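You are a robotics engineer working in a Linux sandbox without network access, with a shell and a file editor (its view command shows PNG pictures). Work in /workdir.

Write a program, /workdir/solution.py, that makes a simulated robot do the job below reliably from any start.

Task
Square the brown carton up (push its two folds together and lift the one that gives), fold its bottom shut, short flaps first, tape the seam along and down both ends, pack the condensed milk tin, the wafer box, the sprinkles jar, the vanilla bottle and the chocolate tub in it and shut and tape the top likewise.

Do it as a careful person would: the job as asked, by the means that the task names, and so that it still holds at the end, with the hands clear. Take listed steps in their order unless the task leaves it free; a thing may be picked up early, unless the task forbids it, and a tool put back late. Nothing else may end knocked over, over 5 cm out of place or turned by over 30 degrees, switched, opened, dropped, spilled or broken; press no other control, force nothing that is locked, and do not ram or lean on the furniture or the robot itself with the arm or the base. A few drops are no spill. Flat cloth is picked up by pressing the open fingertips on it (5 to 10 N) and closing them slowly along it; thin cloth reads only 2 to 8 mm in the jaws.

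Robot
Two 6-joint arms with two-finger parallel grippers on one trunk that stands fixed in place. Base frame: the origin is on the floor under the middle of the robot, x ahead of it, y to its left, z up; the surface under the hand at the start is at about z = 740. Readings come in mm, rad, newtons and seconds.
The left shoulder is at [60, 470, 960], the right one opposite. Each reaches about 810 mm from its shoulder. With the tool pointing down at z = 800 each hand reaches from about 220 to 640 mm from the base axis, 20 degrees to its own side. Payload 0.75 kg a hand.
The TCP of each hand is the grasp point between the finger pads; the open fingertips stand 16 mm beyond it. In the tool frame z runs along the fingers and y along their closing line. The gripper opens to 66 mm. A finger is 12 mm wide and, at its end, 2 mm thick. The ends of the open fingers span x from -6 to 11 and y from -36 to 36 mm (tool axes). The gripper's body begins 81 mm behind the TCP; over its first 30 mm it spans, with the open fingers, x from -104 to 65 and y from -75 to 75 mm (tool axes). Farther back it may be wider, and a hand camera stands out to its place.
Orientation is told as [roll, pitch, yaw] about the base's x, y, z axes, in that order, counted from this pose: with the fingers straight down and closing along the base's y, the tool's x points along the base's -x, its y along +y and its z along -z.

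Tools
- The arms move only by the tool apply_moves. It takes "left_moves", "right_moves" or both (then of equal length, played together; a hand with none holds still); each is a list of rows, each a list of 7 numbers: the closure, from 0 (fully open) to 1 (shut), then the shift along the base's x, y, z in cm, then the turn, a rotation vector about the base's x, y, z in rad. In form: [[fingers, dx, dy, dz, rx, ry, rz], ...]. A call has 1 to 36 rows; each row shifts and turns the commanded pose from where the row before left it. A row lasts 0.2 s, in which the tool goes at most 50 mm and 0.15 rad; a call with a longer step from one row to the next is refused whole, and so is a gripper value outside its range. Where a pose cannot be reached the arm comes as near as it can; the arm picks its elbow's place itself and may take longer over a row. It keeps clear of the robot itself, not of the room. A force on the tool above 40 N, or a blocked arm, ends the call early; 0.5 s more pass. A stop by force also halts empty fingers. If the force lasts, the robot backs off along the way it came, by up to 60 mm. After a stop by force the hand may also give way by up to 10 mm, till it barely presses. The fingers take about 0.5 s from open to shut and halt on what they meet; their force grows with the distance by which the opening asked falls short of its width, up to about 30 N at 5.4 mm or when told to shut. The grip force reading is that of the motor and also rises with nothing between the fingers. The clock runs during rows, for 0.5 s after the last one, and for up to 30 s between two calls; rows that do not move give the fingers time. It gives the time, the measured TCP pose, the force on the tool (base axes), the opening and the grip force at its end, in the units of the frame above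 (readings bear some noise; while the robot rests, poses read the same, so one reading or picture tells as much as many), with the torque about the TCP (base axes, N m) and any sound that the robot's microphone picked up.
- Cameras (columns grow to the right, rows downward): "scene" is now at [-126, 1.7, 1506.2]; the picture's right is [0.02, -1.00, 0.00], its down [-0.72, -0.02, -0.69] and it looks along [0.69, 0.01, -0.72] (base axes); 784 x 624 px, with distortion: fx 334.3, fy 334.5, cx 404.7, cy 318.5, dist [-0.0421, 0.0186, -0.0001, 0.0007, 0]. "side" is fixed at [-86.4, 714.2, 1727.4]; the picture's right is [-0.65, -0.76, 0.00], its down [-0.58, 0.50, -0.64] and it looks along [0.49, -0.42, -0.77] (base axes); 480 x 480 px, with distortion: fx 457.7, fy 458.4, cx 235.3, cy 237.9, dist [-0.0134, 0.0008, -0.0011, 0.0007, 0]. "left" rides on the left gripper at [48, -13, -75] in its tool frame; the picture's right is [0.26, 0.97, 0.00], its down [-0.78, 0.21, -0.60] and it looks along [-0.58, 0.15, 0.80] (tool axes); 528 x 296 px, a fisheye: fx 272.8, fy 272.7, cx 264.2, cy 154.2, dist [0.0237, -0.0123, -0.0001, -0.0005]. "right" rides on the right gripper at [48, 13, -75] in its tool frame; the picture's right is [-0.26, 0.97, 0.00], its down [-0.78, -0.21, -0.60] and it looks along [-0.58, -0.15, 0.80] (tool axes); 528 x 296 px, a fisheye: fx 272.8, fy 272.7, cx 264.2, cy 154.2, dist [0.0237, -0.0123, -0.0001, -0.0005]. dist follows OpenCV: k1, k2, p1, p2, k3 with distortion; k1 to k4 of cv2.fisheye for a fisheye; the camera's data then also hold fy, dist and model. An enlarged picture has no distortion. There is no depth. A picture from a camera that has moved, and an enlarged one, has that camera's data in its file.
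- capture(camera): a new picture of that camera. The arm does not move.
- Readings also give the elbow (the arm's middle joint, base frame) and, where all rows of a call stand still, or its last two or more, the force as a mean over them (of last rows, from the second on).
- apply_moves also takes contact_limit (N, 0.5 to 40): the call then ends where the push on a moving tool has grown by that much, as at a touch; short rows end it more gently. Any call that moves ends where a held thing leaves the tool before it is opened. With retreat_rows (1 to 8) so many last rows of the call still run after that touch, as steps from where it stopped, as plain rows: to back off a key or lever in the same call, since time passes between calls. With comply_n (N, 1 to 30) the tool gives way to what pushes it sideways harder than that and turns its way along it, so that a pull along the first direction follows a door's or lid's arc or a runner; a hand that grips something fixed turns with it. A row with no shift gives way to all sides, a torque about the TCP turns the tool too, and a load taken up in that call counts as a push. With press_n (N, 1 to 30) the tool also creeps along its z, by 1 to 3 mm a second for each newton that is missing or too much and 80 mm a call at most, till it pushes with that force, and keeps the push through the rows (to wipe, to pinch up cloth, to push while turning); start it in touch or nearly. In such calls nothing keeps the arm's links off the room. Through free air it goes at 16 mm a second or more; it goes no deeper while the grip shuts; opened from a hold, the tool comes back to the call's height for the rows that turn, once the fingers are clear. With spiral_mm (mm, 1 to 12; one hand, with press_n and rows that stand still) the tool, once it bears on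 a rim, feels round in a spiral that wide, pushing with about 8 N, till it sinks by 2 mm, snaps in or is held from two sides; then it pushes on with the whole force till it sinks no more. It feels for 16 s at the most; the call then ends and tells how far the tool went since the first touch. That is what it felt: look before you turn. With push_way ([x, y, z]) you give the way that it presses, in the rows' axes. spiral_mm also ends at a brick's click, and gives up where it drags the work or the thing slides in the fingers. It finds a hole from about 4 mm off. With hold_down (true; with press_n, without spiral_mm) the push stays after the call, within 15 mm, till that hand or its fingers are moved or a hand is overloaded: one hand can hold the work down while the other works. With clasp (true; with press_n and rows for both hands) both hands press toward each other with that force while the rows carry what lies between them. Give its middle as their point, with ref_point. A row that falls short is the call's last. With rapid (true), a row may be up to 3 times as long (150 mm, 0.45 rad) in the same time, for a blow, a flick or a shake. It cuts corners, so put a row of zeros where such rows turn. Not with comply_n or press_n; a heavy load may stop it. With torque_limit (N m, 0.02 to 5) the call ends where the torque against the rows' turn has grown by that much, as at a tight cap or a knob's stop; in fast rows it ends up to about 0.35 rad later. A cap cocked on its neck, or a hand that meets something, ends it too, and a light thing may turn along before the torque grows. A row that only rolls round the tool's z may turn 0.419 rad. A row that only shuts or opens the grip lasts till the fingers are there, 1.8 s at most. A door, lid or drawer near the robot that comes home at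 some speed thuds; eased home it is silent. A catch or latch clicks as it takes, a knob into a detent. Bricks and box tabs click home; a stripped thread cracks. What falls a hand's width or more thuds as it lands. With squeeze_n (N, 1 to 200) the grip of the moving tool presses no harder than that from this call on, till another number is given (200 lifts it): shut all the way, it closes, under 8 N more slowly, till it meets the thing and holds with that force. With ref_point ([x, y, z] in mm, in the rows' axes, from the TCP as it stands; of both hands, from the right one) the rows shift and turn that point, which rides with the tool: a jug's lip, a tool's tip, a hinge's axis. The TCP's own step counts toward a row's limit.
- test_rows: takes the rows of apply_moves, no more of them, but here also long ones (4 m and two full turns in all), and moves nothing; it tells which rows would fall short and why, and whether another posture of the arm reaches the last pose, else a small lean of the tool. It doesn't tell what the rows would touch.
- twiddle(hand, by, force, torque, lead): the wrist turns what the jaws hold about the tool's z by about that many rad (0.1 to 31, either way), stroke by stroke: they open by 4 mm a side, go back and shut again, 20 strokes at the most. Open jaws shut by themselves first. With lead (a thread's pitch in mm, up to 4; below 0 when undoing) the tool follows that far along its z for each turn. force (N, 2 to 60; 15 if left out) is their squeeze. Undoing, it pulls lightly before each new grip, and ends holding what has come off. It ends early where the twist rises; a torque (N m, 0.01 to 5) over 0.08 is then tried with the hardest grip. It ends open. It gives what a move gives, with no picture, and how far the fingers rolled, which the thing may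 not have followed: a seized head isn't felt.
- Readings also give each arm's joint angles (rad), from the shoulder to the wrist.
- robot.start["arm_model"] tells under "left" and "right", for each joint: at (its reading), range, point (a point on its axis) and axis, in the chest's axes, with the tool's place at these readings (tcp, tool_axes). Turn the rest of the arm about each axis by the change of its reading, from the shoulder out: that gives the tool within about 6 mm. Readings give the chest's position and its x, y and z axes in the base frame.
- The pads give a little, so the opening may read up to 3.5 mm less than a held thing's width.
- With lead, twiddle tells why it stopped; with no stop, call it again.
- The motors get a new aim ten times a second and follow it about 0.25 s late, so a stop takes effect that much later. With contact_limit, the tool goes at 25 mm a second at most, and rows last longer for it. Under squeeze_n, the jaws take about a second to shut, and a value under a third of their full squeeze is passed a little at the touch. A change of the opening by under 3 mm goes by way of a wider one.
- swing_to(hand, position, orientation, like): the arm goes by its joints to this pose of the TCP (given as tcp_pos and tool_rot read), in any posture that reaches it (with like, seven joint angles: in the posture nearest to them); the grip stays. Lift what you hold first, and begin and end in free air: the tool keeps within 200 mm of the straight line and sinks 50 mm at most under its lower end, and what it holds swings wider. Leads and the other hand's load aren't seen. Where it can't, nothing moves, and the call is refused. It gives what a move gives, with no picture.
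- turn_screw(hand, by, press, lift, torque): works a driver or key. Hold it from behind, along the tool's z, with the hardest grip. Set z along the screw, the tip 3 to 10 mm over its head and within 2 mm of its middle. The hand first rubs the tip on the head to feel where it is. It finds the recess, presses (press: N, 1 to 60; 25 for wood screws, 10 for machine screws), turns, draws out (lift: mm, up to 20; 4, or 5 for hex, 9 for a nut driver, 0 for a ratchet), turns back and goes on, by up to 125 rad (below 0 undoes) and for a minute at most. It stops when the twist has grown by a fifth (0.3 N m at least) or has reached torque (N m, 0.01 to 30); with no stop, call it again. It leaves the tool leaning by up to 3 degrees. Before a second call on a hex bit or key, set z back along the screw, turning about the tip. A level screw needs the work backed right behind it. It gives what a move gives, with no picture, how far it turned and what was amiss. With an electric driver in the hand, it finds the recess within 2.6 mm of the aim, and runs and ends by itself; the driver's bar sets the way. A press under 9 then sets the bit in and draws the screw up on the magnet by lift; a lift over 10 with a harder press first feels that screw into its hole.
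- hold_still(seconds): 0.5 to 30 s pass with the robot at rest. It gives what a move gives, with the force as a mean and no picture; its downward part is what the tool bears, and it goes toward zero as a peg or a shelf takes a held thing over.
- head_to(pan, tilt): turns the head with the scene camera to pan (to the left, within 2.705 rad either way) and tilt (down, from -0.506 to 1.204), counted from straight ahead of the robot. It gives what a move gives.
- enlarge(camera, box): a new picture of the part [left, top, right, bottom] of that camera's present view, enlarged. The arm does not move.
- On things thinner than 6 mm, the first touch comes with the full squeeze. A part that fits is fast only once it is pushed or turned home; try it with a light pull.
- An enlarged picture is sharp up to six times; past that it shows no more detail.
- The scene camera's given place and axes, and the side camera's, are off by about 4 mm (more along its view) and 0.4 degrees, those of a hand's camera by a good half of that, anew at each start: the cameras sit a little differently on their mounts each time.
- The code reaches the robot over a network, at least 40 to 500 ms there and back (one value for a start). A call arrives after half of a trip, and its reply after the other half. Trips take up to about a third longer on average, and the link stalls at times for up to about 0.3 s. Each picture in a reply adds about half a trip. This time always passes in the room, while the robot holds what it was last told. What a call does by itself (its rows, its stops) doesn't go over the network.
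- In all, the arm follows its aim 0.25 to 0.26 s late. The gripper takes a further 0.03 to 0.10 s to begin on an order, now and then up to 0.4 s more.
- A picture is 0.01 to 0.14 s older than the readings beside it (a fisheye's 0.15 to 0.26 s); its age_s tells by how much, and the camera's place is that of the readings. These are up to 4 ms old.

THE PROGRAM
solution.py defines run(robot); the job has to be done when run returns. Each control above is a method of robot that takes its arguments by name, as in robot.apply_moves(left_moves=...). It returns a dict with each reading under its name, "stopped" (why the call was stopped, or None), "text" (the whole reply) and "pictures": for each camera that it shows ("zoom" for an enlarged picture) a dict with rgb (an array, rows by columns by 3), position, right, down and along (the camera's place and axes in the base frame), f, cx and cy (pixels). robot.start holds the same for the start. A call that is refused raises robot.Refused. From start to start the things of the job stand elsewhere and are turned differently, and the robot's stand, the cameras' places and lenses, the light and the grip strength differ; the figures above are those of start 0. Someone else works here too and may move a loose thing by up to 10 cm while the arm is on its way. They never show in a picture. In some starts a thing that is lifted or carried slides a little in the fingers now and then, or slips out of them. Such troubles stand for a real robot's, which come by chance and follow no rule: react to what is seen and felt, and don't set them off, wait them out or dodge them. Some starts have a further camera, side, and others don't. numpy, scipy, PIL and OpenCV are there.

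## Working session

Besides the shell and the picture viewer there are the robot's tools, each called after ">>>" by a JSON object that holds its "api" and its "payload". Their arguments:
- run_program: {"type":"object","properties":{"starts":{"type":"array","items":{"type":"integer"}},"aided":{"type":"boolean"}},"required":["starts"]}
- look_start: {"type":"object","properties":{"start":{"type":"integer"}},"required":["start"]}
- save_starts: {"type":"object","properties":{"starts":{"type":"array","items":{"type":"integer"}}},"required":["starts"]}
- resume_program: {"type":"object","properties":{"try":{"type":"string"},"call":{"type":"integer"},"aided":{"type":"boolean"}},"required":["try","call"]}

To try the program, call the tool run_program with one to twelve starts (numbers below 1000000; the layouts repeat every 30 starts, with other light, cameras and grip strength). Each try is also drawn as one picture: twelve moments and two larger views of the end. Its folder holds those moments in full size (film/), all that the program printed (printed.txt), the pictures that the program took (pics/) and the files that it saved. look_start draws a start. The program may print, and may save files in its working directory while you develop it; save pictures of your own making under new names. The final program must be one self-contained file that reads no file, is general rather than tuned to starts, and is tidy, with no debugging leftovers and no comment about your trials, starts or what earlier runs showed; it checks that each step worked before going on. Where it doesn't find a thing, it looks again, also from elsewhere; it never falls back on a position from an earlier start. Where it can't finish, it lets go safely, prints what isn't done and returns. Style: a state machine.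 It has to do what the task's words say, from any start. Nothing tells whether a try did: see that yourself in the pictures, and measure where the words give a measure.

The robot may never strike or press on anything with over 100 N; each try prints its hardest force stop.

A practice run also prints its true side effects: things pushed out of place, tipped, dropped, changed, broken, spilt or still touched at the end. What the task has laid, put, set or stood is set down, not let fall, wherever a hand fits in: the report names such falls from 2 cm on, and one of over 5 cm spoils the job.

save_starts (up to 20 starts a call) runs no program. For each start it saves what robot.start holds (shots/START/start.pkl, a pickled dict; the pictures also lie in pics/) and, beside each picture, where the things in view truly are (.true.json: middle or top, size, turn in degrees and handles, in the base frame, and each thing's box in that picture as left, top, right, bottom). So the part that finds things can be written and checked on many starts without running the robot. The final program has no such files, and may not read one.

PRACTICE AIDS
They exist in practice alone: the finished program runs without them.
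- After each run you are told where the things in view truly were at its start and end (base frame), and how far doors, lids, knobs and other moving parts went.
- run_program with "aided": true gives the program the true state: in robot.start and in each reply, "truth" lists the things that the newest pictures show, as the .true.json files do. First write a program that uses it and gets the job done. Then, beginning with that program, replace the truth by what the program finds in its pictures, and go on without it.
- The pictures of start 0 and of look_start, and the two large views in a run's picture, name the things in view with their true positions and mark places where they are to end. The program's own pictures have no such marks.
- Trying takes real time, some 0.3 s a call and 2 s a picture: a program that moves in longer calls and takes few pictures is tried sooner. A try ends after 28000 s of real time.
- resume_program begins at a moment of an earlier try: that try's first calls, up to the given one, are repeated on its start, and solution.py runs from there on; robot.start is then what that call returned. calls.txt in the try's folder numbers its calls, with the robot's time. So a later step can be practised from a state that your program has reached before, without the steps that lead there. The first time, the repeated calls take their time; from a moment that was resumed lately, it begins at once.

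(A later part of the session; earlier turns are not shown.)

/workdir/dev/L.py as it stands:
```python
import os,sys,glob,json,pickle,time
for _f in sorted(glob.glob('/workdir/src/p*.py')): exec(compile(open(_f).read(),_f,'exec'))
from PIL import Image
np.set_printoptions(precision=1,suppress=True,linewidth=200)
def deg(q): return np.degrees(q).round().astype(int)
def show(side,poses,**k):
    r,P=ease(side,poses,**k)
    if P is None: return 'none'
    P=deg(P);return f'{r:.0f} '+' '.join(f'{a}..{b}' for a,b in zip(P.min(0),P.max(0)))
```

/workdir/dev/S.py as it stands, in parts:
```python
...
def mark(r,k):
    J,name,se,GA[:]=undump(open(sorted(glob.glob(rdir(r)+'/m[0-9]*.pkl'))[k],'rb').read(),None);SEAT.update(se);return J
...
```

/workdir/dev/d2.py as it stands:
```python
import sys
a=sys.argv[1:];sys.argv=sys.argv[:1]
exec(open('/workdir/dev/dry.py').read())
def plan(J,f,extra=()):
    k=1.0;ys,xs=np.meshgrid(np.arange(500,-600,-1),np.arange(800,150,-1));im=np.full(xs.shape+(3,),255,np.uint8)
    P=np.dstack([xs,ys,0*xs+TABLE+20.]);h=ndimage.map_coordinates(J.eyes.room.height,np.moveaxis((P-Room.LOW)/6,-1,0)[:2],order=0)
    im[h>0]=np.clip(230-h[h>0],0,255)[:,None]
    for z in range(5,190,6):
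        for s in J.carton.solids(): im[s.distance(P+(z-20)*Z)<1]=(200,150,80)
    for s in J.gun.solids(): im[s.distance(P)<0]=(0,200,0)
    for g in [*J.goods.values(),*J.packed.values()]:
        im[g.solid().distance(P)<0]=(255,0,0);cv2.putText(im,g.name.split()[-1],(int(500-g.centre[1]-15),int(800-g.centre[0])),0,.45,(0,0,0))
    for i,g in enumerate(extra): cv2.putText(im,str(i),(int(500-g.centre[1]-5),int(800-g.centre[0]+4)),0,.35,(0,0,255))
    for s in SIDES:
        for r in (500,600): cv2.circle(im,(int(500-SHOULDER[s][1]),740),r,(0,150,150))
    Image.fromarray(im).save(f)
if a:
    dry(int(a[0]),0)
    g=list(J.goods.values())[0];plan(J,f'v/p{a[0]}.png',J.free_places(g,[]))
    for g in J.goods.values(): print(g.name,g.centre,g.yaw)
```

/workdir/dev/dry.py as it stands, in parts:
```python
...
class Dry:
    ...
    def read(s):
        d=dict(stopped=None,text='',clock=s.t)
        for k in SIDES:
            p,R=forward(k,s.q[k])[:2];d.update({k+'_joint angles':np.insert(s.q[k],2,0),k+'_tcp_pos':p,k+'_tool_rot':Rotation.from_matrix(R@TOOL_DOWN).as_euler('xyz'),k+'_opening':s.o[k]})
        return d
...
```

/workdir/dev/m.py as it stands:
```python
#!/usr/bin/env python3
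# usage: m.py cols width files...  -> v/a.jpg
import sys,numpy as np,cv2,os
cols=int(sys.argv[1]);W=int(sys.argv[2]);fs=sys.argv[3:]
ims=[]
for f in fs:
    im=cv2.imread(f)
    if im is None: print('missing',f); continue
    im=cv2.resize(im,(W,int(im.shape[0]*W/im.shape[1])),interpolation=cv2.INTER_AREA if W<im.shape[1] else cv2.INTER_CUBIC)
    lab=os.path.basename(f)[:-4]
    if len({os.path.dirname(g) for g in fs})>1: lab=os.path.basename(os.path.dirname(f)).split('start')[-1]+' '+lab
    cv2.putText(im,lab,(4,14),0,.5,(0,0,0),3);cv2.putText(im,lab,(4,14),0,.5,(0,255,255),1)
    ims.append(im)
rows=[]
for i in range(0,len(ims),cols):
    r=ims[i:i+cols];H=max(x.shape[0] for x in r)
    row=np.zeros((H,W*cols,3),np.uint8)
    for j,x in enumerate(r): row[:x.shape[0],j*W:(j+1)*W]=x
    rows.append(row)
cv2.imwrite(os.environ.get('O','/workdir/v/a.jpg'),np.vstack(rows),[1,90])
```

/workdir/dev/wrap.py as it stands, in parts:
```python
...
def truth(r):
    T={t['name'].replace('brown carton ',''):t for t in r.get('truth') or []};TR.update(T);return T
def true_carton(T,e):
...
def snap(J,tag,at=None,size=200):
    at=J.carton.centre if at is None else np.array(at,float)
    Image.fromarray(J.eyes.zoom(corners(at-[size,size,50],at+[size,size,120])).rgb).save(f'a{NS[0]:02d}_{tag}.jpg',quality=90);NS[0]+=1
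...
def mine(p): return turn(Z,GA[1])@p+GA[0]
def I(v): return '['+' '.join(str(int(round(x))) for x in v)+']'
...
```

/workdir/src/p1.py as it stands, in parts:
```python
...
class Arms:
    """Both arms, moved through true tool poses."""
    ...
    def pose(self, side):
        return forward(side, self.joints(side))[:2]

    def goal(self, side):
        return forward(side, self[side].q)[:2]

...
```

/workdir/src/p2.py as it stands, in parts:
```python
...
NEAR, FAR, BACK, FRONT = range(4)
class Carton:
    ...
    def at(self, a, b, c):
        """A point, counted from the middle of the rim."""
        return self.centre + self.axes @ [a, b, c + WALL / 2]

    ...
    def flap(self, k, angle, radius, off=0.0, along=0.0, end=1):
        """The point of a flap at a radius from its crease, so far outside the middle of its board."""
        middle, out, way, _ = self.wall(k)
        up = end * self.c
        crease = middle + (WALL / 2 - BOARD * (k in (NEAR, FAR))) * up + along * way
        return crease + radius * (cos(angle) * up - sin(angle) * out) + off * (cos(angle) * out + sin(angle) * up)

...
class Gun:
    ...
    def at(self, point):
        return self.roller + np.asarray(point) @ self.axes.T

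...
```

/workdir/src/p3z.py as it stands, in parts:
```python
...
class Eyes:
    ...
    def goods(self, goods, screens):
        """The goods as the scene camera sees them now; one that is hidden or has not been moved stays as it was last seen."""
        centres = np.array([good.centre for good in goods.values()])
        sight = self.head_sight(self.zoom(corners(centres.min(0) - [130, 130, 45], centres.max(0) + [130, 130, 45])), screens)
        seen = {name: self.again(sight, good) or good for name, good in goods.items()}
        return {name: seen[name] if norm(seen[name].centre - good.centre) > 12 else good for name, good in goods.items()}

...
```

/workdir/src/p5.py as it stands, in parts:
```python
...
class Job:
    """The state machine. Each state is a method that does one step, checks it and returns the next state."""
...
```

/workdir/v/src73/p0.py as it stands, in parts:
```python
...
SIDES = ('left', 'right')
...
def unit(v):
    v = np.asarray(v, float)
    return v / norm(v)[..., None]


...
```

```bash
cd /workdir && cat > dev/x1.py <<'E'
_fl=Job.fold_long_flaps;_mv=Arms.move
def mv(A,left=None,right=None,**k):
    if CUR[0]=='fold_long_flaps' and k.get('speed')==40:
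        J=CUR[1];box=J.carton;c0=true_carton(truth(A.last),box);var=int(abs(A.robot.start['left_tcp_pos'][1]))%2
        print('VAR',var,I((mine(c0.centre)-box.centre)@box.axes))
        for i,w in enumerate(left):
            if var: w=(w[0]+np.interp(i,[1,3],[0,9])*unit(box.flap(BACK,15*i,1)-box.flap(BACK,15*i,0)),*w[1:])
            _mv(A,left=w,**k);T=truth(A.last);c=true_carton(T,box)
            print('X',15*i,I((c.centre-c0.centre)@box.axes),I(c.flaps),*[I((A.pose(s)[0]-A.goal(s)[0])@box.axes)+I(np.array(A.last[s+'_contact_force'])@box.axes) for s in SIDES],[round(T[n]['now']) for n in('back top flap','front top flap') if n in T],round(c.tilt,1))
            if i in(0,5): snap(J,f'f{i}',box.at(0,0,20),110)
    else: _mv(A,left,right,**k)
Arms.move=mv
E
dev/mk "STOP=('check_tape','recover')@x1.py"; python3 dev/d3.py 74_43:38 74_43:39 74_43:40; grep -A14 '^919 ' runs/074_start43/log.txt | cut -c1-40,80-130; python3 - <<'E'
exec(open('/workdir/dev/S.py').read())
for k in range(38,44):
    g=mark('74_43',k).goods['chocolate tub'];print(I(g.centre),g.stands,round(g.yaw))
E
```

```text
74_43:38 l-tub79 l-tub50 r-tub10 cpu13
74_43:39 l-tub90 l-tub90 l-tub90 l-tub90 l-tub90 l-tub90 l-tub90 l-tub90 l-tub90 l-tub90 l-tub90 l-tub90 l-tub90 l-tub90 l-tub90 l-tub90 l-tub90 l-tub90 l-tub90 l-tub90 l-tub90 l-tub90 l-tub90 l-tub90 LOOP cpu206
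74_43:40 l-tub90 l-tub90 l-tub90 l-tub90 l-tub90 l-tub90 l-tub90 l-tub90 l-tub90 l-tub90 l-tub90 l-tub90 l-tub90 l-tub90 l-tub90 l-tub90 l-tub90 l-tub90 l-tub90 l-tub90 l-tub90 l-tub90 l-tub90 l-tub90 LOOP cpu203
919 pack l:e[2 0 0] o66 C[390 -127 797]  0]t89
922 pack l:e[1 -2 -1] o66 C[392 -128 7971 0]t89
   again chocolate tub 0.30 0.30 [-2.  0
937 pack l:e[-1 0 0] o66 C[390 -127 797] 0]t89
   again chocolate tub 0.23 0.24 [-1.  1
942 pack l:e[0 -1 -1] o66 C[390 -127 7971 0]t89
943 pack l:e[-1 -1 -2] o44 C[390 -127 790 0]t89
944 pack l:e[-1 0 -2] o44 C[392 -128 797 -2]t89
945 pack l:e[0 -1 0] o44 C[390 -127 797]-2]t89
947 pack l:e[0 1 0] o44 C[392 -128 797] 2]t89
948 pack l:e[0 1 -1] o44 C[392 -128 797]-2]t89
949 pack l:e[-1 1 -2] o44 C[392 -128 797 -2]t89
951 pack l:e[0 2 -2] o66 C[392 -128 797]4 0]t89
952 pack l:e[2 0 1] o66 C[392 -128 797]  0]t89
955 pack l:e[1 0 0] o66 C[392 -128 797] ]t89
[289 122 763] False 75
[420 178 763] False -119
[468 162 763] False -123
[468 162 763] False -123
[468 162 763] False -123
[468 162 763] False -123
```

>>> {"api": "run_program", "payload": {"starts": [58,57,22,6,4,32], "aided": true}}

```text
start 58: the program ran to its end; ended at 231 s after 132 calls; force stops 0; side effects: none; picture: runs/075_start58/film.png
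truly, at the start (base frame, mm): condensed milk tin middle [307.0, 57.0, 773.0], turned 31.0 degrees; brown carton inside top [398.0, -140.0, 818.0], turned -105.0 degrees; wafer box middle [557.0, 153.0, 780.0], turned 106.0 degrees; sprinkles jar middle [418.0, 72.0, 777.0], turned 97.0 degrees; vanilla bottle middle [596.0, 28.0, 781.0], turned -170.0 degrees; chocolate tub middle [511.0, 20.0, 767.0], turned 137.0 degrees; brown carton back bottom flap middle [317.0, -273.0, 751.0], turned to 0.0 degrees (shut 90.0, open 0.0); brown carton back wall middle [407.0, -297.0, 751.0], turned to 178.0 degrees (shut 90.0, open 0.0); brown carton right bottom flap middle [314.0, -298.0, 744.0], turned to -0.0 degrees (shut 90.0, open 0.0); brown carton right wall middle [401.0, -322.0, 744.0], turned to 2.0 degrees (shut 90.0, open 0.0); brown carton front bottom flap middle [355.0, -128.0, 742.0], turned to 0.0 degrees (shut 90.0, open 0.0); brown carton left bottom flap middle [366.0, -105.0, 748.0], turned to 0.0 degrees (shut 90.0, open 0.0); brown carton left wall middle [453.0, -128.0, 748.0], turned to 2.0 degrees (shut 90.0, open 0.0); brown carton back top flap middle [498.0, -321.0, 751.0], turned to 0.0 degrees (shut 90.0, open 0.0); coil spring middle [423.0, 176.0, 762.0], turned -90.0 degrees; avocado wedge middle [332.0, 206.0, 756.0], turned -84.0 degrees
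truly, at the end (base frame, mm): brown carton middle [341.0, -213.0, 871.0], turned -46.0 degrees; condensed milk tin middle [307.0, 57.0, 773.0], turned 31.0 degrees; wafer box middle [557.0, 153.0, 780.0], turned 106.0 degrees; sprinkles jar middle [477.0, 74.0, 777.0], turned 94.0 degrees; vanilla bottle middle [596.0, 28.0, 781.0], turned -170.0 degrees; chocolate tub middle [511.0, 20.0, 767.0], turned 137.0 degrees; brown carton front bottom flap middle [361.0, -194.0, 954.0], turned to 45.4 degrees (shut 90.0, open 0.0); brown carton back bottom flap middle [434.0, -132.0, 951.0], turned to 52.2 degrees (shut 90.0, open 0.0); brown carton left bottom flap middle [353.0, -117.0, 924.0], turned to 88.6 degrees (shut 90.0, open 0.0); brown carton back wall middle [456.0, -111.0, 871.0], turned to 92.6 degrees (shut 90.0, open 0.0); brown carton right bottom flap middle [444.0, -207.0, 924.0], turned to 88.8 degrees (shut 90.0, open 0.0); brown carton left wall middle [328.0, -89.0, 871.0], turned to 87.4 degrees (shut 90.0, open 0.0); brown carton right wall middle [469.0, -235.0, 871.0], turned to 87.4 degrees (shut 90.0, open 0.0); brown carton back top flap middle [456.0, -111.0, 778.0], turned to 0.5 degrees (shut 90.0, open 0.0); brown carton front top flap middle [342.0, -212.0, 778.0], turned to 1.5 degrees (shut 90.0, open 0.0); brown carton left top flap middle [328.0, -88.0, 782.0], turned to -0.9 degrees (shut 90.0, open 0.0)
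truly, parts that move: brown carton back bottom flap turns from 90 (shut) to 0 (open) degrees: 0 at the start, -9.9 to 90.4 on the way, 52.2 at the end; brown carton back wall turns from 90 (shut) to 0 (open) degrees: 178 at the start, 86.3 to 178 on the way, 92.6 at the end; brown carton right bottom flap turns from 90 (shut) to 0 (open) degrees: -0 at the start, -0 to 93.6 on the way, 88.8 at the end; brown carton right wall turns from 90 (shut) to 0 (open) degrees: 2 at the start, 2 to 93.7 on the way, 87.4 at the end; brown carton front bottom flap turns from 90 (shut) to 0 (open) degrees: 0 at the start, -3.6 to 90.3 on the way, 45.4 at the end; brown carton left bottom flap turns from 90 (shut) to 0 (open) degrees: 0 at the start, 0 to 94.9 on the way, 88.6 at the end; brown carton left wall turns from 90 (shut) to 0 (open) degrees: 2 at the start, 2 to 93.7 on the way, 87.4 at the end; brown carton back top flap turns from 90 (shut) to 0 (open) degrees: 0 at the start, -2.2 to 5.4 on the way, 0.5 at the end

start 57: the program ran to its end; ended at 223 s after 122 calls; force stops 0; side effects: kit box back is still touched; picture: runs/075_start57/film.png
truly, at the start (base frame, mm): brown carton middle [366.0, -85.0, 742.0], turned -86.0 degrees; condensed milk tin middle [302.0, 108.0, 773.0], turned 159.0 degrees; brown carton inside top [317.0, -88.0, 818.0], turned -86.0 degrees; wafer box middle [575.0, 130.0, 780.0], turned -47.0 degrees; sprinkles jar middle [384.0, 138.0, 777.0], turned 165.0 degrees; vanilla bottle middle [610.0, 209.0, 781.0], turned -161.0 degrees; chocolate tub middle [486.0, 77.0, 767.0], turned -112.0 degrees; coil spring middle [423.0, 226.0, 762.0], turned -90.0 degrees; crank paddle middle [460.0, 306.0,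 800.0], turned 0.0 degrees; lock knob middle [477.0, 226.0, 761.0], turned -90.0 degrees; avocado wedge middle [332.0, 256.0, 756.0], turned -84.0 degrees; oak peg board middle [450.0, 278.0, 757.0], turned -90.0 degrees; blue tasting dish middle [332.0, 285.0, 744.0], turned -90.0 degrees; avocado cube middle [332.0, 314.0, 756.0], turned -96.0 degrees; brown carton left wall middle [364.0, -60.0, 748.0], turned to 2.0 degrees (shut 90.0, open 0.0); brown carton left top flap middle [454.0, -54.0, 748.0], turned to 0.0 degrees (shut 90.0, open 0.0)
truly, at the end (base frame, mm): brown carton middle [325.0, -273.0, 871.0], turned -36.0 degrees; condensed milk tin middle [302.0, 108.0, 773.0], turned 159.0 degrees; brown carton inside top [370.0, -211.0, 921.0], turned -36.0 degrees; wafer box middle [575.0, 130.0, 780.0], turned -47.0 degrees; sprinkles jar middle [384.0, 138.0, 777.0], turned 165.0 degrees; vanilla bottle middle [610.0, 209.0, 781.0], turned -161.0 degrees; chocolate tub middle [486.0, 77.0, 767.0], turned -112.0 degrees; brown carton back bottom flap middle [411.0, -167.0, 961.0], turned to 26.9 degrees (shut 90.0, open 0.0); brown carton back wall middle [421.0, -153.0, 871.0], turned to 92.6 degrees (shut 90.0, open 0.0); brown carton front bottom flap middle [325.0, -273.0, 965.0], turned to -0.1 degrees (shut 90.0, open 0.0); brown carton left bottom flap middle [320.0, -176.0, 930.0], turned to 79.0 degrees (shut 90.0, open 0.0); brown carton right bottom flap middle [425.0, -249.0, 924.0], turned to 88.6 degrees (shut 90.0, open 0.0); brown carton left wall middle [291.0, -152.0, 871.0], turned to 87.4 degrees (shut 90.0, open 0.0); brown carton back top flap middle [422.0, -152.0, 778.0], turned to -1.8 degrees (shut 90.0, open 0.0); brown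 carton right wall middle [455.0, -273.0, 872.0], turned to 87.4 degrees (shut 90.0, open 0.0); brown carton left top flap middle [291.0, -152.0, 781.0], turned to -1.0 degrees (shut 90.0, open 0.0)
truly, parts that move: brown carton left wall turns from 90 (shut) to 0 (open) degrees: 2 at the start, 2 to 94.1 on the way, 87.4 at the end; brown carton left top flap turns from 90 (shut) to 0 (open) degrees: 0 at the start, -1.1 to 0 on the way, -1 at the end; brown carton left bottom flap turns from 90 (shut) to 0 (open) degrees: 0 at the start, 0 to 93.8 on the way, 79 at the end; brown carton front bottom flap turns from 90 (shut) to 0 (open) degrees: 0 at the start, -3.9 to 9.2 on the way, -0.1 at the end; brown carton back bottom flap turns from 90 (shut) to 0 (open) degrees: 0 at the start, -10 to 56 on the way, 26.9 at the end; brown carton right bottom flap turns from 90 (shut) to 0 (open) degrees: -0 at the start, -0 to 93.5 on the way, 88.6 at the end; brown carton back wall turns from 90 (shut) to 0 (open) degrees: 178 at the start, 85.9 to 178 on the way, 92.6 at the end; brown carton front top flap turns from 90 (shut) to 0 (open) degrees: 0 at the start, -0.9 to 10.1 on the way, 10.1 at the end

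start 22: the program ran to its end; ended at 315 s after 168 calls; force stops 0; side effects: none; picture: runs/075_start22/film.png
truly, at the start (base frame, mm): brown carton middle [427.0, -25.0, 742.0], turned -89.0 degrees; condensed milk tin middle [306.0, 109.0, 773.0], turned -150.0 degrees; brown carton inside top [377.0, -26.0, 818.0], turned -89.0 degrees; wafer box middle [624.0, 133.0, 780.0], turned -1.0 degrees; sprinkles jar middle [394.0, 113.0, 777.0], turned 3.0 degrees; vanilla bottle middle [611.0, 220.0, 781.0], turned -56.0 degrees; chocolate tub middle [501.0, 183.0, 767.0], turned 113.0 degrees; brown carton back bottom flap middle [335.0, -177.0, 751.0], turned to 0.0 degrees (shut 90.0, open 0.0); brown carton front bottom flap middle [333.0, -27.0, 742.0], turned to 0.0 degrees (shut 90.0, open 0.0); brown carton left bottom flap middle [336.0, -2.0, 748.0], turned to 0.0 degrees (shut 90.0, open 0.0); brown carton back wall middle [429.0, -175.0, 751.0], turned to 178.0 degrees (shut 90.0, open 0.0); brown carton right bottom flap middle [339.0, -202.0, 744.0], turned to -0.0 degrees (shut 90.0, open 0.0); brown carton left wall middle [426.0, 0.0, 748.0], turned to 2.0 degrees (shut 90.0, open 0.0); brown carton right wall middle [429.0, -201.0, 744.0], turned to 2.0 degrees (shut 90.0, open 0.0); coil spring middle [423.0, 276.0, 762.0], turned -90.0 degrees; crank paddle middle [460.0, 356.0, 800.0], turned 0.0 degrees
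truly, at the end (base frame, mm): brown carton middle [333.0, -169.0, 871.0], turned -48.0 degrees; condensed milk tin middle [278.0, 111.0, 773.0], turned -144.0 degrees; brown carton inside top [391.0, -118.0, 921.0], turned -48.0 degrees; wafer box middle [624.0, 133.0, 780.0], turned -1.0 degrees; sprinkles jar middle [544.0, 238.0, 777.0], turned -18.0 degrees; vanilla bottle middle [611.0, 220.0, 781.0], turned -56.0 degrees; chocolate tub middle [501.0, 183.0, 767.0], turned 113.0 degrees; brown carton front bottom flap middle [354.0, -151.0, 954.0], turned to 45.6 degrees (shut 90.0, open 0.0); brown carton back bottom flap middle [430.0, -92.0, 951.0], turned to 52.2 degrees (shut 90.0, open 0.0); brown carton left bottom flap middle [349.0, -74.0, 924.0], turned to 88.6 degrees (shut 90.0, open 0.0); brown carton back wall middle [452.0, -72.0, 871.0], turned to 92.6 degrees (shut 90.0, open 0.0); brown carton right bottom flap middle [436.0, -167.0, 924.0], turned to 88.7 degrees (shut 90.0, open 0.0); brown carton left wall middle [325.0, -44.0, 871.0], turned to 87.4 degrees (shut 90.0, open 0.0); brown carton right wall middle [460.0, -197.0, 871.0], turned to 87.4 degrees (shut 90.0, open 0.0); brown carton back top flap middle [452.0, -72.0, 778.0], turned to 0.6 degrees (shut 90.0, open 0.0); brown carton front top flap middle [334.0, -168.0, 778.0], turned to 1.3 degrees (shut 90.0, open 0.0)
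truly, parts that move: brown carton back bottom flap turns from 90 (shut) to 0 (open) degrees: 0 at the start, -10.1 to 90.1 on the way, 52.2 at the end; brown carton front bottom flap turns from 90 (shut) to 0 (open) degrees: 0 at the start, -3.6 to 89.9 on the way, 45.6 at the end; brown carton left bottom flap turns from 90 (shut) to 0 (open) degrees: 0 at the start, 0 to 92.5 on the way, 88.6 at the end; brown carton back wall turns from 90 (shut) to 0 (open) degrees: 178 at the start, 85.7 to 178 on the way, 92.6 at the end; brown carton right bottom flap turns from 90 (shut) to 0 (open) degrees: -0 at the start, -0.5 to 93.4 on the way, 88.7 at the end; brown carton left wall turns from 90 (shut) to 0 (open) degrees: 2 at the start, 2 to 94.3 on the way, 87.4 at the end; brown carton right wall turns from 90 (shut) to 0 (open) degrees: 2 at the start, 2 to 94.3 on the way, 87.4 at the end; brown carton back top flap turns from 90 (shut) to 0 (open) degrees: 0 at the start, -0.1 to 7.9 on the way, 0.6 at the end

start 6: the program ran to its end; ended at 179 s after 108 calls; force stops 0; side effects: none; picture: runs/075_start6/film.png
truly, at the start (base frame, mm): condensed milk tin middle [310.0, 193.0, 773.0], turned -19.0 degrees; brown carton inside top [387.0, -50.0, 818.0], turned -65.0 degrees; wafer box middle [616.0, 140.0, 780.0], turned -22.0 degrees; sprinkles jar middle [483.0, 154.0, 777.0], turned -62.0 degrees; vanilla bottle middle [669.0, 213.0, 781.0], turned 45.0 degrees; chocolate tub middle [551.0, 238.0, 767.0], turned -114.0 degrees; brown carton left bottom flap middle [339.0, -45.0, 748.0], turned to 0.0 degrees (shut 90.0, open 0.0); brown carton front bottom flap middle [347.0, -69.0, 742.0], turned to 0.0 degrees (shut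 90.0, open 0.0); brown carton back bottom flap middle [411.0, -205.0, 751.0], turned to 0.0 degrees (shut 90.0, open 0.0); brown carton left wall middle [421.0, -6.0, 748.0], turned to 2.0 degrees (shut 90.0, open 0.0); brown carton right bottom flap middle [425.0, -226.0, 744.0], turned to -0.0 degrees (shut 90.0, open 0.0); brown carton back wall middle [496.0, -165.0, 751.0], turned to 178.0 degrees (shut 90.0, open 0.0); brown carton right wall middle [506.0, -187.0, 744.0], turned to 2.0 degrees (shut 90.0, open 0.0); brown carton left top flap middle [502.0, 32.0, 748.0], turned to 0.0 degrees (shut 90.0, open 0.0); brown carton front top flap middle [516.0, 11.0, 742.0], turned to 0.0 degrees (shut 90.0, open 0.0); brown carton back top flap middle [580.0, -124.0, 751.0], turned to 0.0 degrees (shut 90.0, open 0.0)
truly, at the end (base frame, mm): brown carton middle [435.0, -24.0, 742.0], turned -72.0 degrees; condensed milk tin middle [481.0, 204.0, 773.0], turned -19.0 degrees; brown carton inside top [388.0, -40.0, 818.0], turned -72.0 degrees; wafer box middle [616.0, 140.0, 780.0], turned -22.0 degrees; sprinkles jar middle [267.0, 121.0, 777.0], turned -62.0 degrees; vanilla bottle middle [669.0, 213.0, 781.0], turned 45.0 degrees; chocolate tub middle [551.0, 238.0, 767.0], turned -114.0 degrees; brown carton left wall middle [428.0, 0.0, 748.0], turned to 2.0 degrees (shut 90.0, open 0.0); brown carton left top flap middle [513.0, 28.0, 748.0], turned to 0.0 degrees (shut 90.0, open 0.0); brown carton back wall middle [483.0, -166.0, 751.0], turned to 178.0 degrees (shut 90.0, open 0.0); brown carton front top flap middle [525.0, 5.0, 742.0], turned to 0.1 degrees (shut 90.0, open 0.0); brown carton back bottom flap middle [393.0, -196.0, 751.0], turned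 to 0.0 degrees (shut 90.0, open 0.0); brown carton right wall middle [491.0, -191.0, 744.0], turned to 2.0 degrees (shut 90.0, open 0.0); brown carton front bottom flap middle [346.0, -54.0, 742.0], turned to 0.1 degrees (shut 90.0, open 0.0); brown carton right bottom flap middle [405.0, -219.0, 744.0], turned to 0.0 degrees (shut 90.0, open 0.0); brown carton left bottom flap middle [342.0, -29.0, 748.0], turned to 0.0 degrees (shut 90.0, open 0.0)
truly, parts that move: brown carton left bottom flap turns from 90 (shut) to 0 (open) degrees: 0 at the start, 0 to 0 on the way, 0 at the end; brown carton front bottom flap turns from 90 (shut) to 0 (open) degrees: 0 at the start, 0 to 0.1 on the way, 0.1 at the end; brown carton back bottom flap turns from 90 (shut) to 0 (open) degrees: 0 at the start, 0 to 0 on the way, 0 at the end; brown carton left wall turns from 90 (shut) to 0 (open) degrees: 2 at the start, 2 to 2 on the way, 2 at the end; brown carton right bottom flap turns from 90 (shut) to 0 (open) degrees: -0 at the start, -0 to -0 on the way, 0 at the end; brown carton back wall turns from 90 (shut) to 0 (open) degrees: 178 at the start, 178 to 178 on the way, 178 at the end; brown carton right wall turns from 90 (shut) to 0 (open) degrees: 2 at the start, 2 to 2 on the way, 2 at the end; brown carton left top flap turns from 90 (shut) to 0 (open) degrees: 0 at the start, 0 to 0 on the way, 0 at the end

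start 4: the program ran to its end; ended at 293 s after 161 calls; force stops 0; side effects: none; picture: runs/075_start4/film.png
truly, at the start (base frame, mm): brown carton middle [445.0, -133.0, 742.0], turned -83.0 degrees; condensed milk tin middle [616.0, 27.0, 773.0], turned -166.0 degrees; brown carton inside top [396.0, -139.0, 818.0], turned -83.0 degrees; wafer box middle [464.0, 30.0, 780.0], turned -160.0 degrees; sprinkles jar middle [337.0, 57.0, 777.0], turned 23.0 degrees; vanilla bottle middle [476.0, 100.0, 781.0], turned -160.0 degrees; chocolate tub middle [603.0, 128.0, 767.0], turned -123.0 degrees; brown carton left bottom flap middle [353.0, -119.0, 748.0], turned to 0.0 degrees (shut 90.0, open 0.0); brown carton front bottom flap middle [352.0, -144.0, 742.0], turned to 0.0 degrees (shut 90.0, open 0.0); brown carton back bottom flap middle [371.0, -293.0, 751.0], turned to 0.0 degrees (shut 90.0, open 0.0); brown carton left wall middle [442.0, -108.0, 748.0], turned to 2.0 degrees (shut 90.0, open 0.0); avocado wedge middle [332.0, 206.0, 756.0], turned -84.0 degrees; brown carton back wall middle [464.0, -281.0, 751.0], turned to 178.0 degrees (shut 90.0, open 0.0); coil spring middle [423.0, 176.0, 762.0], turned -90.0 degrees; blue tasting dish middle [332.0, 235.0, 744.0], turned -90.0 degrees; avocado cube middle [332.0, 264.0, 756.0], turned -96.0 degrees
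truly, at the end (base frame, mm): brown carton middle [378.0, -226.0, 871.0], turned -35.0 degrees; condensed milk tin middle [616.0, 27.0, 773.0], turned -166.0 degrees; brown carton inside top [422.0, -164.0, 921.0], turned -35.0 degrees; wafer box middle [533.0, 152.0, 780.0], turned -97.0 degrees; sprinkles jar middle [300.0, 93.0, 777.0], turned 63.0 degrees; vanilla bottle middle [476.0, 100.0, 781.0], turned -160.0 degrees; chocolate tub middle [603.0, 128.0, 767.0], turned -123.0 degrees; brown carton back bottom flap middle [455.0, -129.0, 952.0], turned to 50.1 degrees (shut 90.0, open 0.0); brown carton front bottom flap middle [393.0, -204.0, 954.0], turned to 44.9 degrees (shut 90.0, open 0.0); brown carton left bottom flap middle [372.0, -130.0, 924.0], turned to 88.6 degrees (shut 90.0, open 0.0); brown carton back wall middle [471.0, -105.0, 871.0], turned to 92.6 degrees (shut 90.0, open 0.0); brown carton left wall middle [341.0, -107.0, 871.0], turned to 87.4 degrees (shut 90.0, open 0.0); brown carton right bottom flap middle [478.0, -201.0, 924.0], turned to 88.7 degrees (shut 90.0, open 0.0); brown carton right wall middle [508.0, -224.0, 871.0], turned to 87.4 degrees (shut 90.0, open 0.0); brown carton back top flap middle [471.0, -105.0, 778.0], turned to 1.2 degrees (shut 90.0, open 0.0); brown carton front top flap middle [378.0, -225.0, 778.0], turned to 2.0 degrees (shut 90.0, open 0.0)
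truly, parts that move: brown carton left bottom flap turns from 90 (shut) to 0 (open) degrees: 0 at the start, 0 to 94 on the way, 88.6 at the end; brown carton front bottom flap turns from 90 (shut) to 0 (open) degrees: 0 at the start, -3.7 to 89.2 on the way, 44.9 at the end; brown carton back bottom flap turns from 90 (shut) to 0 (open) degrees: 0 at the start, -10.1 to 89.4 on the way, 50.1 at the end; brown carton left wall turns from 90 (shut) to 0 (open) degrees: 2 at the start, 2 to 93.6 on the way, 87.4 at the end; brown carton back wall turns from 90 (shut) to 0 (open) degrees: 178 at the start, 86.4 to 178 on the way, 92.6 at the end; brown carton left top flap turns from 90 (shut) to 0 (open) degrees: 0 at the start, -1 to 0 on the way, -1 at the end; brown carton front top flap turns from 90 (shut) to 0 (open) degrees: 0 at the start, -0.8 to 9 on the way, 2 at the end; brown carton back top flap turns from 90 (shut) to 0 (open) degrees: 0 at the start, -2.8 to 4 on the way, 1.2 at the end

start 32: the program ran to its end; ended at 342 s after 170 calls; force stops 0; side effects: none; picture: runs/075_start32/film.png
truly, at the start (base frame, mm): brown carton middle [381.0, -77.0, 742.0], turned -119.0 degrees; condensed milk tin middle [355.0, 120.0, 773.0], turned 112.0 degrees; brown carton inside top [338.0, -53.0, 818.0], turned -119.0 degrees; wafer box middle [512.0, 211.0, 780.0], turned 154.0 degrees; sprinkles jar middle [463.0, 132.0, 777.0], turned -156.0 degrees; vanilla bottle middle [530.0, 5.0, 781.0], turned 55.0 degrees; chocolate tub middle [623.0, 128.0, 767.0], turned 0.0 degrees; brown carton left wall middle [393.0, -55.0, 748.0], turned to 2.0 degrees (shut 90.0, open 0.0); brown carton left bottom flap middle [314.0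, -12.0, 748.0], turned to 0.0 degrees (shut 90.0, open 0.0); brown carton front bottom flap middle [299.0, -32.0, 742.0], turned to 0.0 degrees (shut 90.0, open 0.0); brown carton back wall middle [309.0, -208.0, 751.0], turned to 178.0 degrees (shut 90.0, open 0.0); brown carton back bottom flap middle [227.0, -163.0, 751.0], turned to 0.0 degrees (shut 90.0, open 0.0); brown carton left top flap middle [472.0, -98.0, 748.0], turned to 0.0 degrees (shut 90.0, open 0.0); brown carton front top flap middle [463.0, -122.0, 742.0], turned to 0.0 degrees (shut 90.0, open 0.0); brown carton back top flap middle [391.0, -254.0, 751.0], turned to 0.0 degrees (shut 90.0, open 0.0); crank paddle middle [410.0, 306.0, 800.0], turned 0.0 degrees
truly, at the end (base frame, mm): brown carton middle [368.0, -228.0, 871.0], turned -38.0 degrees; condensed milk tin middle [228.0, 132.0, 773.0], turned 112.0 degrees; brown carton inside top [415.0, -167.0, 921.0], turned -38.0 degrees; wafer box middle [512.0, 211.0, 780.0], turned 154.0 degrees; sprinkles jar middle [463.0, 132.0, 777.0], turned -156.0 degrees; vanilla bottle middle [278.0, 94.0, 781.0], turned -45.0 degrees; chocolate tub middle [623.0, 128.0, 767.0], turned 0.0 degrees; brown carton front bottom flap middle [384.0, -206.0, 954.0], turned to 46.0 degrees (shut 90.0, open 0.0); brown carton back bottom flap middle [449.0, -134.0, 951.0], turned to 50.5 degrees (shut 90.0, open 0.0); brown carton left bottom flap middle [366.0, -131.0, 924.0], turned to 88.6 degrees (shut 90.0, open 0.0); brown carton back wall middle [467.0, -110.0, 871.0], turned to 92.6 degrees (shut 90.0, open 0.0); brown carton left wall middle [337.0, -107.0, 871.0], turned to 87.4 degrees (shut 90.0, open 0.0); brown carton right bottom flap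 middle [468.0, -207.0, 924.0], turned to 88.7 degrees (shut 90.0, open 0.0); brown carton back top flap middle [466.0, -111.0, 778.0], turned to 0.8 degrees (shut 90.0, open 0.0); brown carton right wall middle [498.0, -231.0, 871.0], turned to 87.4 degrees (shut 90.0, open 0.0); brown carton front top flap middle [368.0, -227.0, 778.0], turned to 1.7 degrees (shut 90.0, open 0.0)
truly, parts that move: brown carton left wall turns from 90 (shut) to 0 (open) degrees: 2 at the start, 2 to 94.2 on the way, 87.4 at the end; brown carton left bottom flap turns from 90 (shut) to 0 (open) degrees: 0 at the start, 0 to 94.4 on the way, 88.6 at the end; brown carton front bottom flap turns from 90 (shut) to 0 (open) degrees: 0 at the start, -3.6 to 90 on the way, 46 at the end; brown carton back wall turns from 90 (shut) to 0 (open) degrees: 178 at the start, 85.8 to 178 on the way, 92.6 at the end; brown carton back bottom flap turns from 90 (shut) to 0 (open) degrees: 0 at the start, -10.2 to 89.1 on the way, 50.5 at the end; brown carton left top flap turns from 90 (shut) to 0 (open) degrees: 0 at the start, -1.2 to 0 on the way, -1.1 at the end; brown carton front top flap turns from 90 (shut) to 0 (open) degrees: 0 at the start, -1.4 to 8.2 on the way, 1.7 at the end; brown carton back top flap turns from 90 (shut) to 0 (open) degrees: 0 at the start, -2.1 to 6.2 on the way, 0.8 at the end
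```

```bash
cd /workdir && dev/pr 75 'VAR|^X|TROUBLE|fold_long' | cut -c1-120; dev/pr 75 . 6 | tail -8 | cut -c1-200; python3 dev/m.py 3 480 runs/075_start57/a0[01]*.jpg runs/075_start4/a01*.jpg runs/075_start58/a0[01]*.jpg runs/075_start6/a00*.jpg
```

```text
== 4
VAR 1 [0 0 0]
X 0 [0 0 0] [94 94 0 -3] [0 2 -2][7 1 0] [5 2 10][4 0 22] [-1] 0.0
X 15 [0 0 0] [94 94 8 -3] [0 7 -3][3 4 0] [5 2 10][4 0 21] [-1] 0.0
X 30 [0 -2 0] [94 94 14 -1] [1 15 -2][-4 7 1] [5 1 10][3 -1 23] [1] 0.1
X 45 [0 -11 0] [94 94 20 7] [1 16 2][-6 7 4] [5 1 10][3 -3 17] [-2, 8] 0.6
X 60 [0 -13 0] [94 94 37 8] [3 13 6][0 6 6] [5 0 9][2 -2 20] [-2, 9] 0.6
X 75 [0 -13 0] [94 94 57 8] [4 9 10][3 4 8] [5 0 9][4 0 18] [-2, 9] 0.7
X 90 [0 -13 0] [94 94 65 8] [6 10 18][3 5 12] [5 1 9][4 -2 17] [-2, 9] 0.7
 TROUBLE fold_long_flaps the carton is not as expected
11 fold_long_flaps t292 C[425 -165 871] y-35 th87 f[89 89 50 45]
== 6
 TROUBLE slide the carton is not as expected
== 22
VAR 1 [-1 -1 0]
X 0 [0 0 0] [91 93 1 -2] [1 3 0][9 2 -1] [7 4 12][5 -2 20] [-1] 0.0
X 15 [0 0 0] [91 93 9 -2] [0 7 -1][9 4 -1] [7 3 12][5 -3 19] [-1] 0.1
X 30 [0 0 0] [91 93 15 -2] [1 15 0][4 8 -1] [7 3 12][5 -5 19] [-1] 0.2
X 45 [-1 -4 0] [91 93 27 1] [2 17 4][-2 7 4] [6 3 12][3 -3 19] [2] 0.3
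X 60 [-1 -5 0] [91 93 48 1] [3 10 5][2 3 6] [6 3 12][4 -3 19] [3] 0.3
X 75 [-1 -5 0] [91 93 65 1] [2 6 7][2 2 6] [6 3 12][4 -2 20] [3] 0.2
X 90 [-1 -5 0] [91 93 82 1] [2 2 7][0 2 7] [6 3 12][4 -3 19] [3] 0.3
12 fold_long_flaps t314 C[393 -120 871] y-48 th87 f[89 89 52 46]
== 32
VAR 1 [1 0 0]
X 0 [0 0 0] [93 93 2 -3] [1 2 -2][0 1 3] [3 4 12][3 0 22] [2, -1] 0.2
X 15 [0 0 0] [93 93 9 -3] [1 7 -1][-2 5 2] [3 3 11][4 -1 23] [2, -1] 0.1
X 30 [0 -1 0] [93 93 15 -3] [4 17 -2][-10 8 1] [3 2 11][3 -3 24] [1, 0] 0.2
X 45 [0 -5 0] [94 93 29 0] [6 15 3][-5 5 2] [2 2 11][2 -1 20] [0, 3] 0.4
X 60 [0 -11 0] [94 93 39 6] [4 14 6][1 5 6] [2 2 10][1 -2 19] [-2, 7] 0.7
X 75 [0 -12 0] [94 93 58 7] [4 10 9][2 3 7] [2 2 10][2 -2 20] [-2, 8] 0.5
X 90 [0 -12 0] [94 94 67 7] [7 9 17][2 4 12] [2 2 10][2 -3 20] [-2, 8] 0.6
12 fold_long_flaps t341 C[417 -169 871] y-38 th87 f[89 89 50 46]
== 57
VAR 1 [1 0 0]
X 0 [0 0 0] [93 93 3 -2] [0 2 -3][-3 2 2] [3 3 10][4 1 22] [2, -1] 0.1
X 15 [0 0 0] [93 93 9 -2] [1 8 -3][-10 3 2] [3 3 11][2 -1 22] [2, -1] 0.1
X 30 [0 -7 0] [93 93 12 3] [3 15 -2][-8 5 -1] [3 2 10][1 -2 22] [1, 4] 0.5
X 45 [0 -14 0] [93 93 19 9] [4 18 2][-11 9 2] [3 2 10][4 -4 18] [-1, 9] 0.7
X 60 [0 -14 0] [94 93 35 9] [5 16 8][4 6 6] [2 2 10][1 -3 17] [-1, 10] 0.7
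X 75 [0 -14 0] [94 93 56 9] [4 10 9][2 4 8] [2 1 9][2 -3 19] [-1, 10] 0.7
X 90 [0 -15 0] [94 93 56 9] [8 14 24][2 7 13] [2 1 9][3 -6 18] [-1, 10] 0.7
 TROUBLE fold_long_flaps the carton is not as expected
9 fold_long_flaps t222 C[373 -213 871] y-36 th87 f[79 89 27 0]
== 58
VAR 0 [0 0 0]
X 0 [0 0 0] [92 93 1 -3] [0 2 -2][-3 1 2] [6 3 11][5 3 24] [-1] 0.1
X 15 [0 0 0] [92 93 9 -3] [1 8 -4][-8 5 1] [6 2 11][5 1 24] [-1] 0.1
X 30 [0 -1 0] [92 93 14 -3] [3 16 0][-6 8 2] [6 2 11][5 -2 26] [0] 0.1
X 45 [0 -1 0] [92 94 28 -3] [3 17 4][0 6 5] [6 2 10][4 -3 24] [0] 0.2
X 60 [0 -1 0] [92 94 45 -3] [4 14 5][2 5 6] [6 1 10][4 -3 25] [0] 0.3
X 75 [0 -2 0] [92 94 66 -3] [3 6 6][2 1 7] [6 1 10][4 -1 25] [1] 0.2
X 90 [0 -2 0] [92 94 83 -3] [1 3 6][3 1 7] [6 1 11][5 1 24] [1] 0.1
10 fold_long_flaps t231 C[399 -162 871] y-46 th87 f[89 89 52 45]
 survey miss [1 1 1 1 1 1]
0 survey t88 C[460 -98 746] y-67 th2 f[0 0 0 0]
 take left sprinkles jar 0 [-0.6 -1. ] held 0.37 [ 2.6 -0.7]1 make_room t130 
 take left condensed milk tin 0 [1. 0.3] held 0.28 [0.9 1.7]2 make_room t157 
3 make_room t160 
 look4 0.14 [-7 -8 -4 0] [0 0 0 0] !
 TROUBLE slide the carton is not as expected
4 slide t178 C[459 -95 746] y-72 th2 f[0 0 0 0]
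```

View /workdir/v/a.jpg

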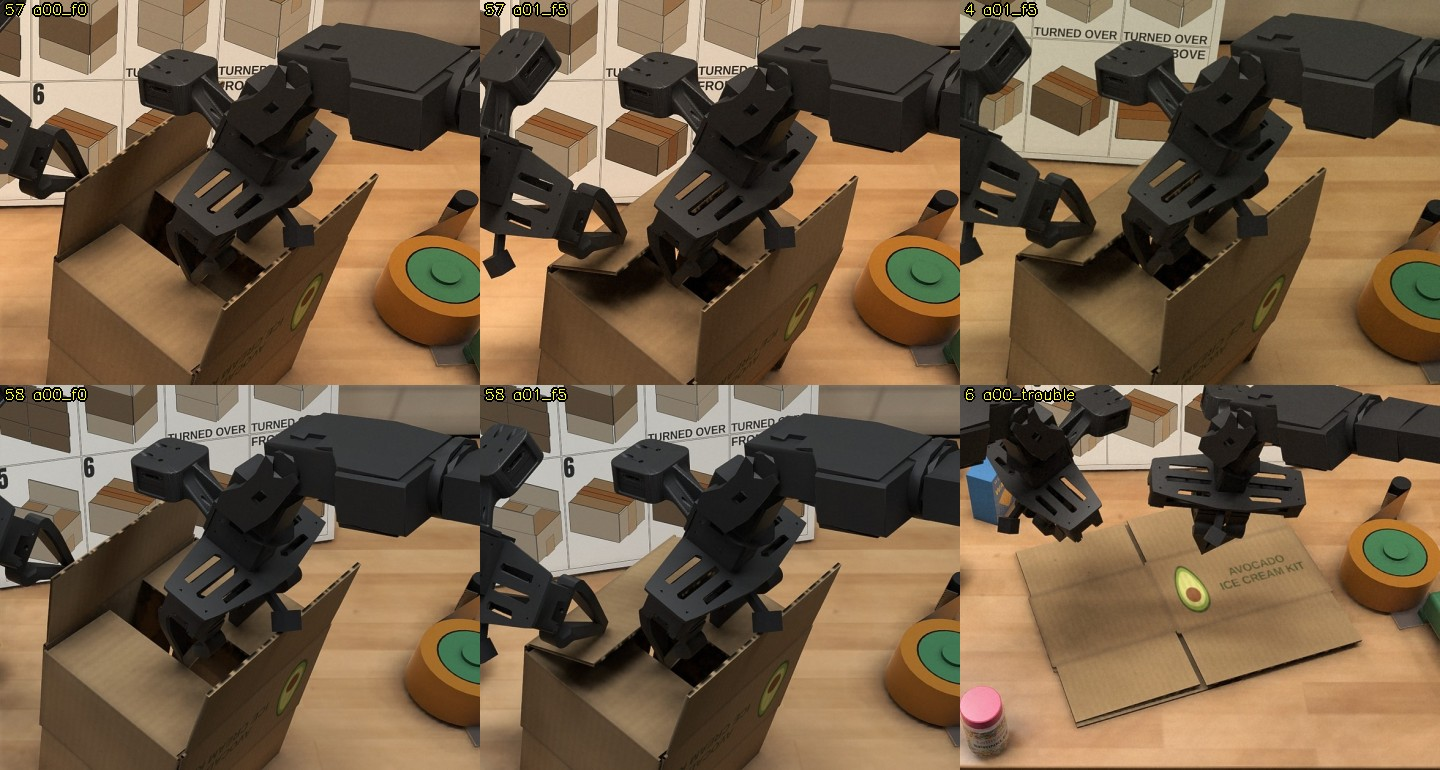

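```bash
cd /workdir; grep ' slide ' runs/075_start6/log.txt | cut -c1-100; grep ' slide ' runs/072_start6/log.txt | cut -c1-100| head -8; for d in runs/07[1-5]_*; do echo -n "${d:5} "; grep -E ' (survey|slide) t' $d/printed.txt | grep -o 'C\[.*y-[0-9]*' | uniq | sed 's/C//; s/ 746//' | tr '\n' ' '; echo; done
```

```text
166 slide r:e[1 1 0] o0 C[464 -97 746] y-65 th2 f[0 0 0 0]
170 slide l:e[1 -1 0] o0 C[463 -97 746] y-65 th2 f[0 0 0 0]
172 slide l:e[-2 1 -3] o0 r:e[-3 -1 -1] o0 C[463 -97 746] y-65 th2 f[0 0 0 0]
174 slide l:e[-2 1 0] o0 r:e[-3 -1 -2] o0 C[464 -97 746] y-65 th2 f[0 0 0 0]
176 slide l:e[-7 -4 -1] o0 r:e[5 -5 -2] o0 C[459 -97 746] y-71 th2 f[0 0 0 0]
178 slide l:e[3 -1 4] o0 r:e[0 1 2] o0 C[459 -95 746] y-72 th2 f[0 0 0 0]
162 slide r:e[2 0 1] o0 C[464 -97 746] y-65 th2 f[0 0 0 0]
166 slide l:e[1 -1 0] o0 C[463 -97 746] y-65 th2 f[0 0 0 0]
168 slide l:e[-1 2 -3] o0 r:e[-3 -2 -1] o0 C[463 -97 746] y-65 th2 f[0 0 0 0]
170 slide l:e[-1 1 0] o0 r:e[-3 -3 -1] o0 C[463 -97 746] y-65 th2 f[0 0 0 0]
172 slide l:e[-7 -4 0] o0 r:e[5 -3 0] o0 C[459 -95 746] y-72 th2 f[0 0 0 0]
174 slide l:e[2 -1 3] o0 r:e[0 1 2] o0 C[459 -95 746] y-73 th2 f[0 0 0 0]
176 slide r:e[-1 -1 1] o0 C[459 -95 746] y-73 th2 f[0 0 0 0]
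176 slide l:e[1 -2 1] o0 C[459 -95 746] y-73 th2 f[0 0 0 0]
071_start1 [433 -119] y-82 [443 -137] y-93 
071_start18 [454 -154] y-80 [450 -144] y-86 [444 -145] y-91 
071_start21 [426 -197] y-87 [442 -190] y-94 
071_start23 [464 -285 748] y-89 [432 -241] y-96 
071_start29 [386 -200] y-72 [437 -177] y-89 [436 -176] y-91 
071_start4 [455 -207] y-82 [442 -219] y-92 
071_start9 [360 -175 747] y-66 [441 -190] y-89 [439 -183] y-94 
072_start10 [477 -138] y-91 [443 -118] y-95 
072_start11 [399 -165] y-91 [445 -190] y-95 
072_start12 [433 -119 747] y-96 [448 -104] y-92 
072_start23 [464 -285 748] y-89 [430 -239] y-97 
072_start3 [414 -215] y-89 [441 -232] y-96 
072_start5 [399 -208] y-93 [447 -209] y-93 
072_start6 [460 -98] y-67 [459 -95] y-73 [448 -93] y-87 [446 -94] y-90 
072_start7 [439 -134] y-85 [452 -117] y-93 
073_start14 [346 -151] y-88 [348 -151] y-87 
073_start16 [415 -228] y-82 [438 -220 747] y-96 
073_start17 [371 -220] y-89 [435 -235] y-97 
073_start19 [506 -204] y-94 [445 -224] y-94 
073_start20 [467 -174] y-68 [445 -171] y-81 [440 -167] y-92 
073_start22 [428 -100] y-89 [443 -97] y-94 
073_start24 [449 -115] y-95 [440 -106] y-94 
073_start25 [505 -122] y-79 [456 -104] y-90 [452 -102] y-92 
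074_start30 [482 -121] y-95 [436 -130] y-93 
074_start32 [352 -146] y-113 [423 -184] y-99 [439 -185] y-93 
074_start38 [429 -186] y-97 
074_start43 [491 -119] y-78 [445 -104] y-91 
074_start45 [390 -222] y-89 [434 -245] y-97 
074_start56 [386 -192] y-92 [440 -174] y-95 
074_start57 [370 -160] y-87 [436 -196] y-95 
074_start58 [424 -224] y-107 [442 -240] y-95 [439 -239] y-95 
075_start22 [428 -100] y-89 [442 -97] y-94 
075_start32 [352 -146] y-113 [423 -185] y-99 [438 -183] y-93 
075_start4 [455 -207] y-82 [444 -219] y-94 
075_start57 [370 -160] y-87 [437 -195] y-95 
075_start58 [424 -224] y-107 [438 -237] y-95 
075_start6 [460 -98] y-67 [459 -95] y-72 
```

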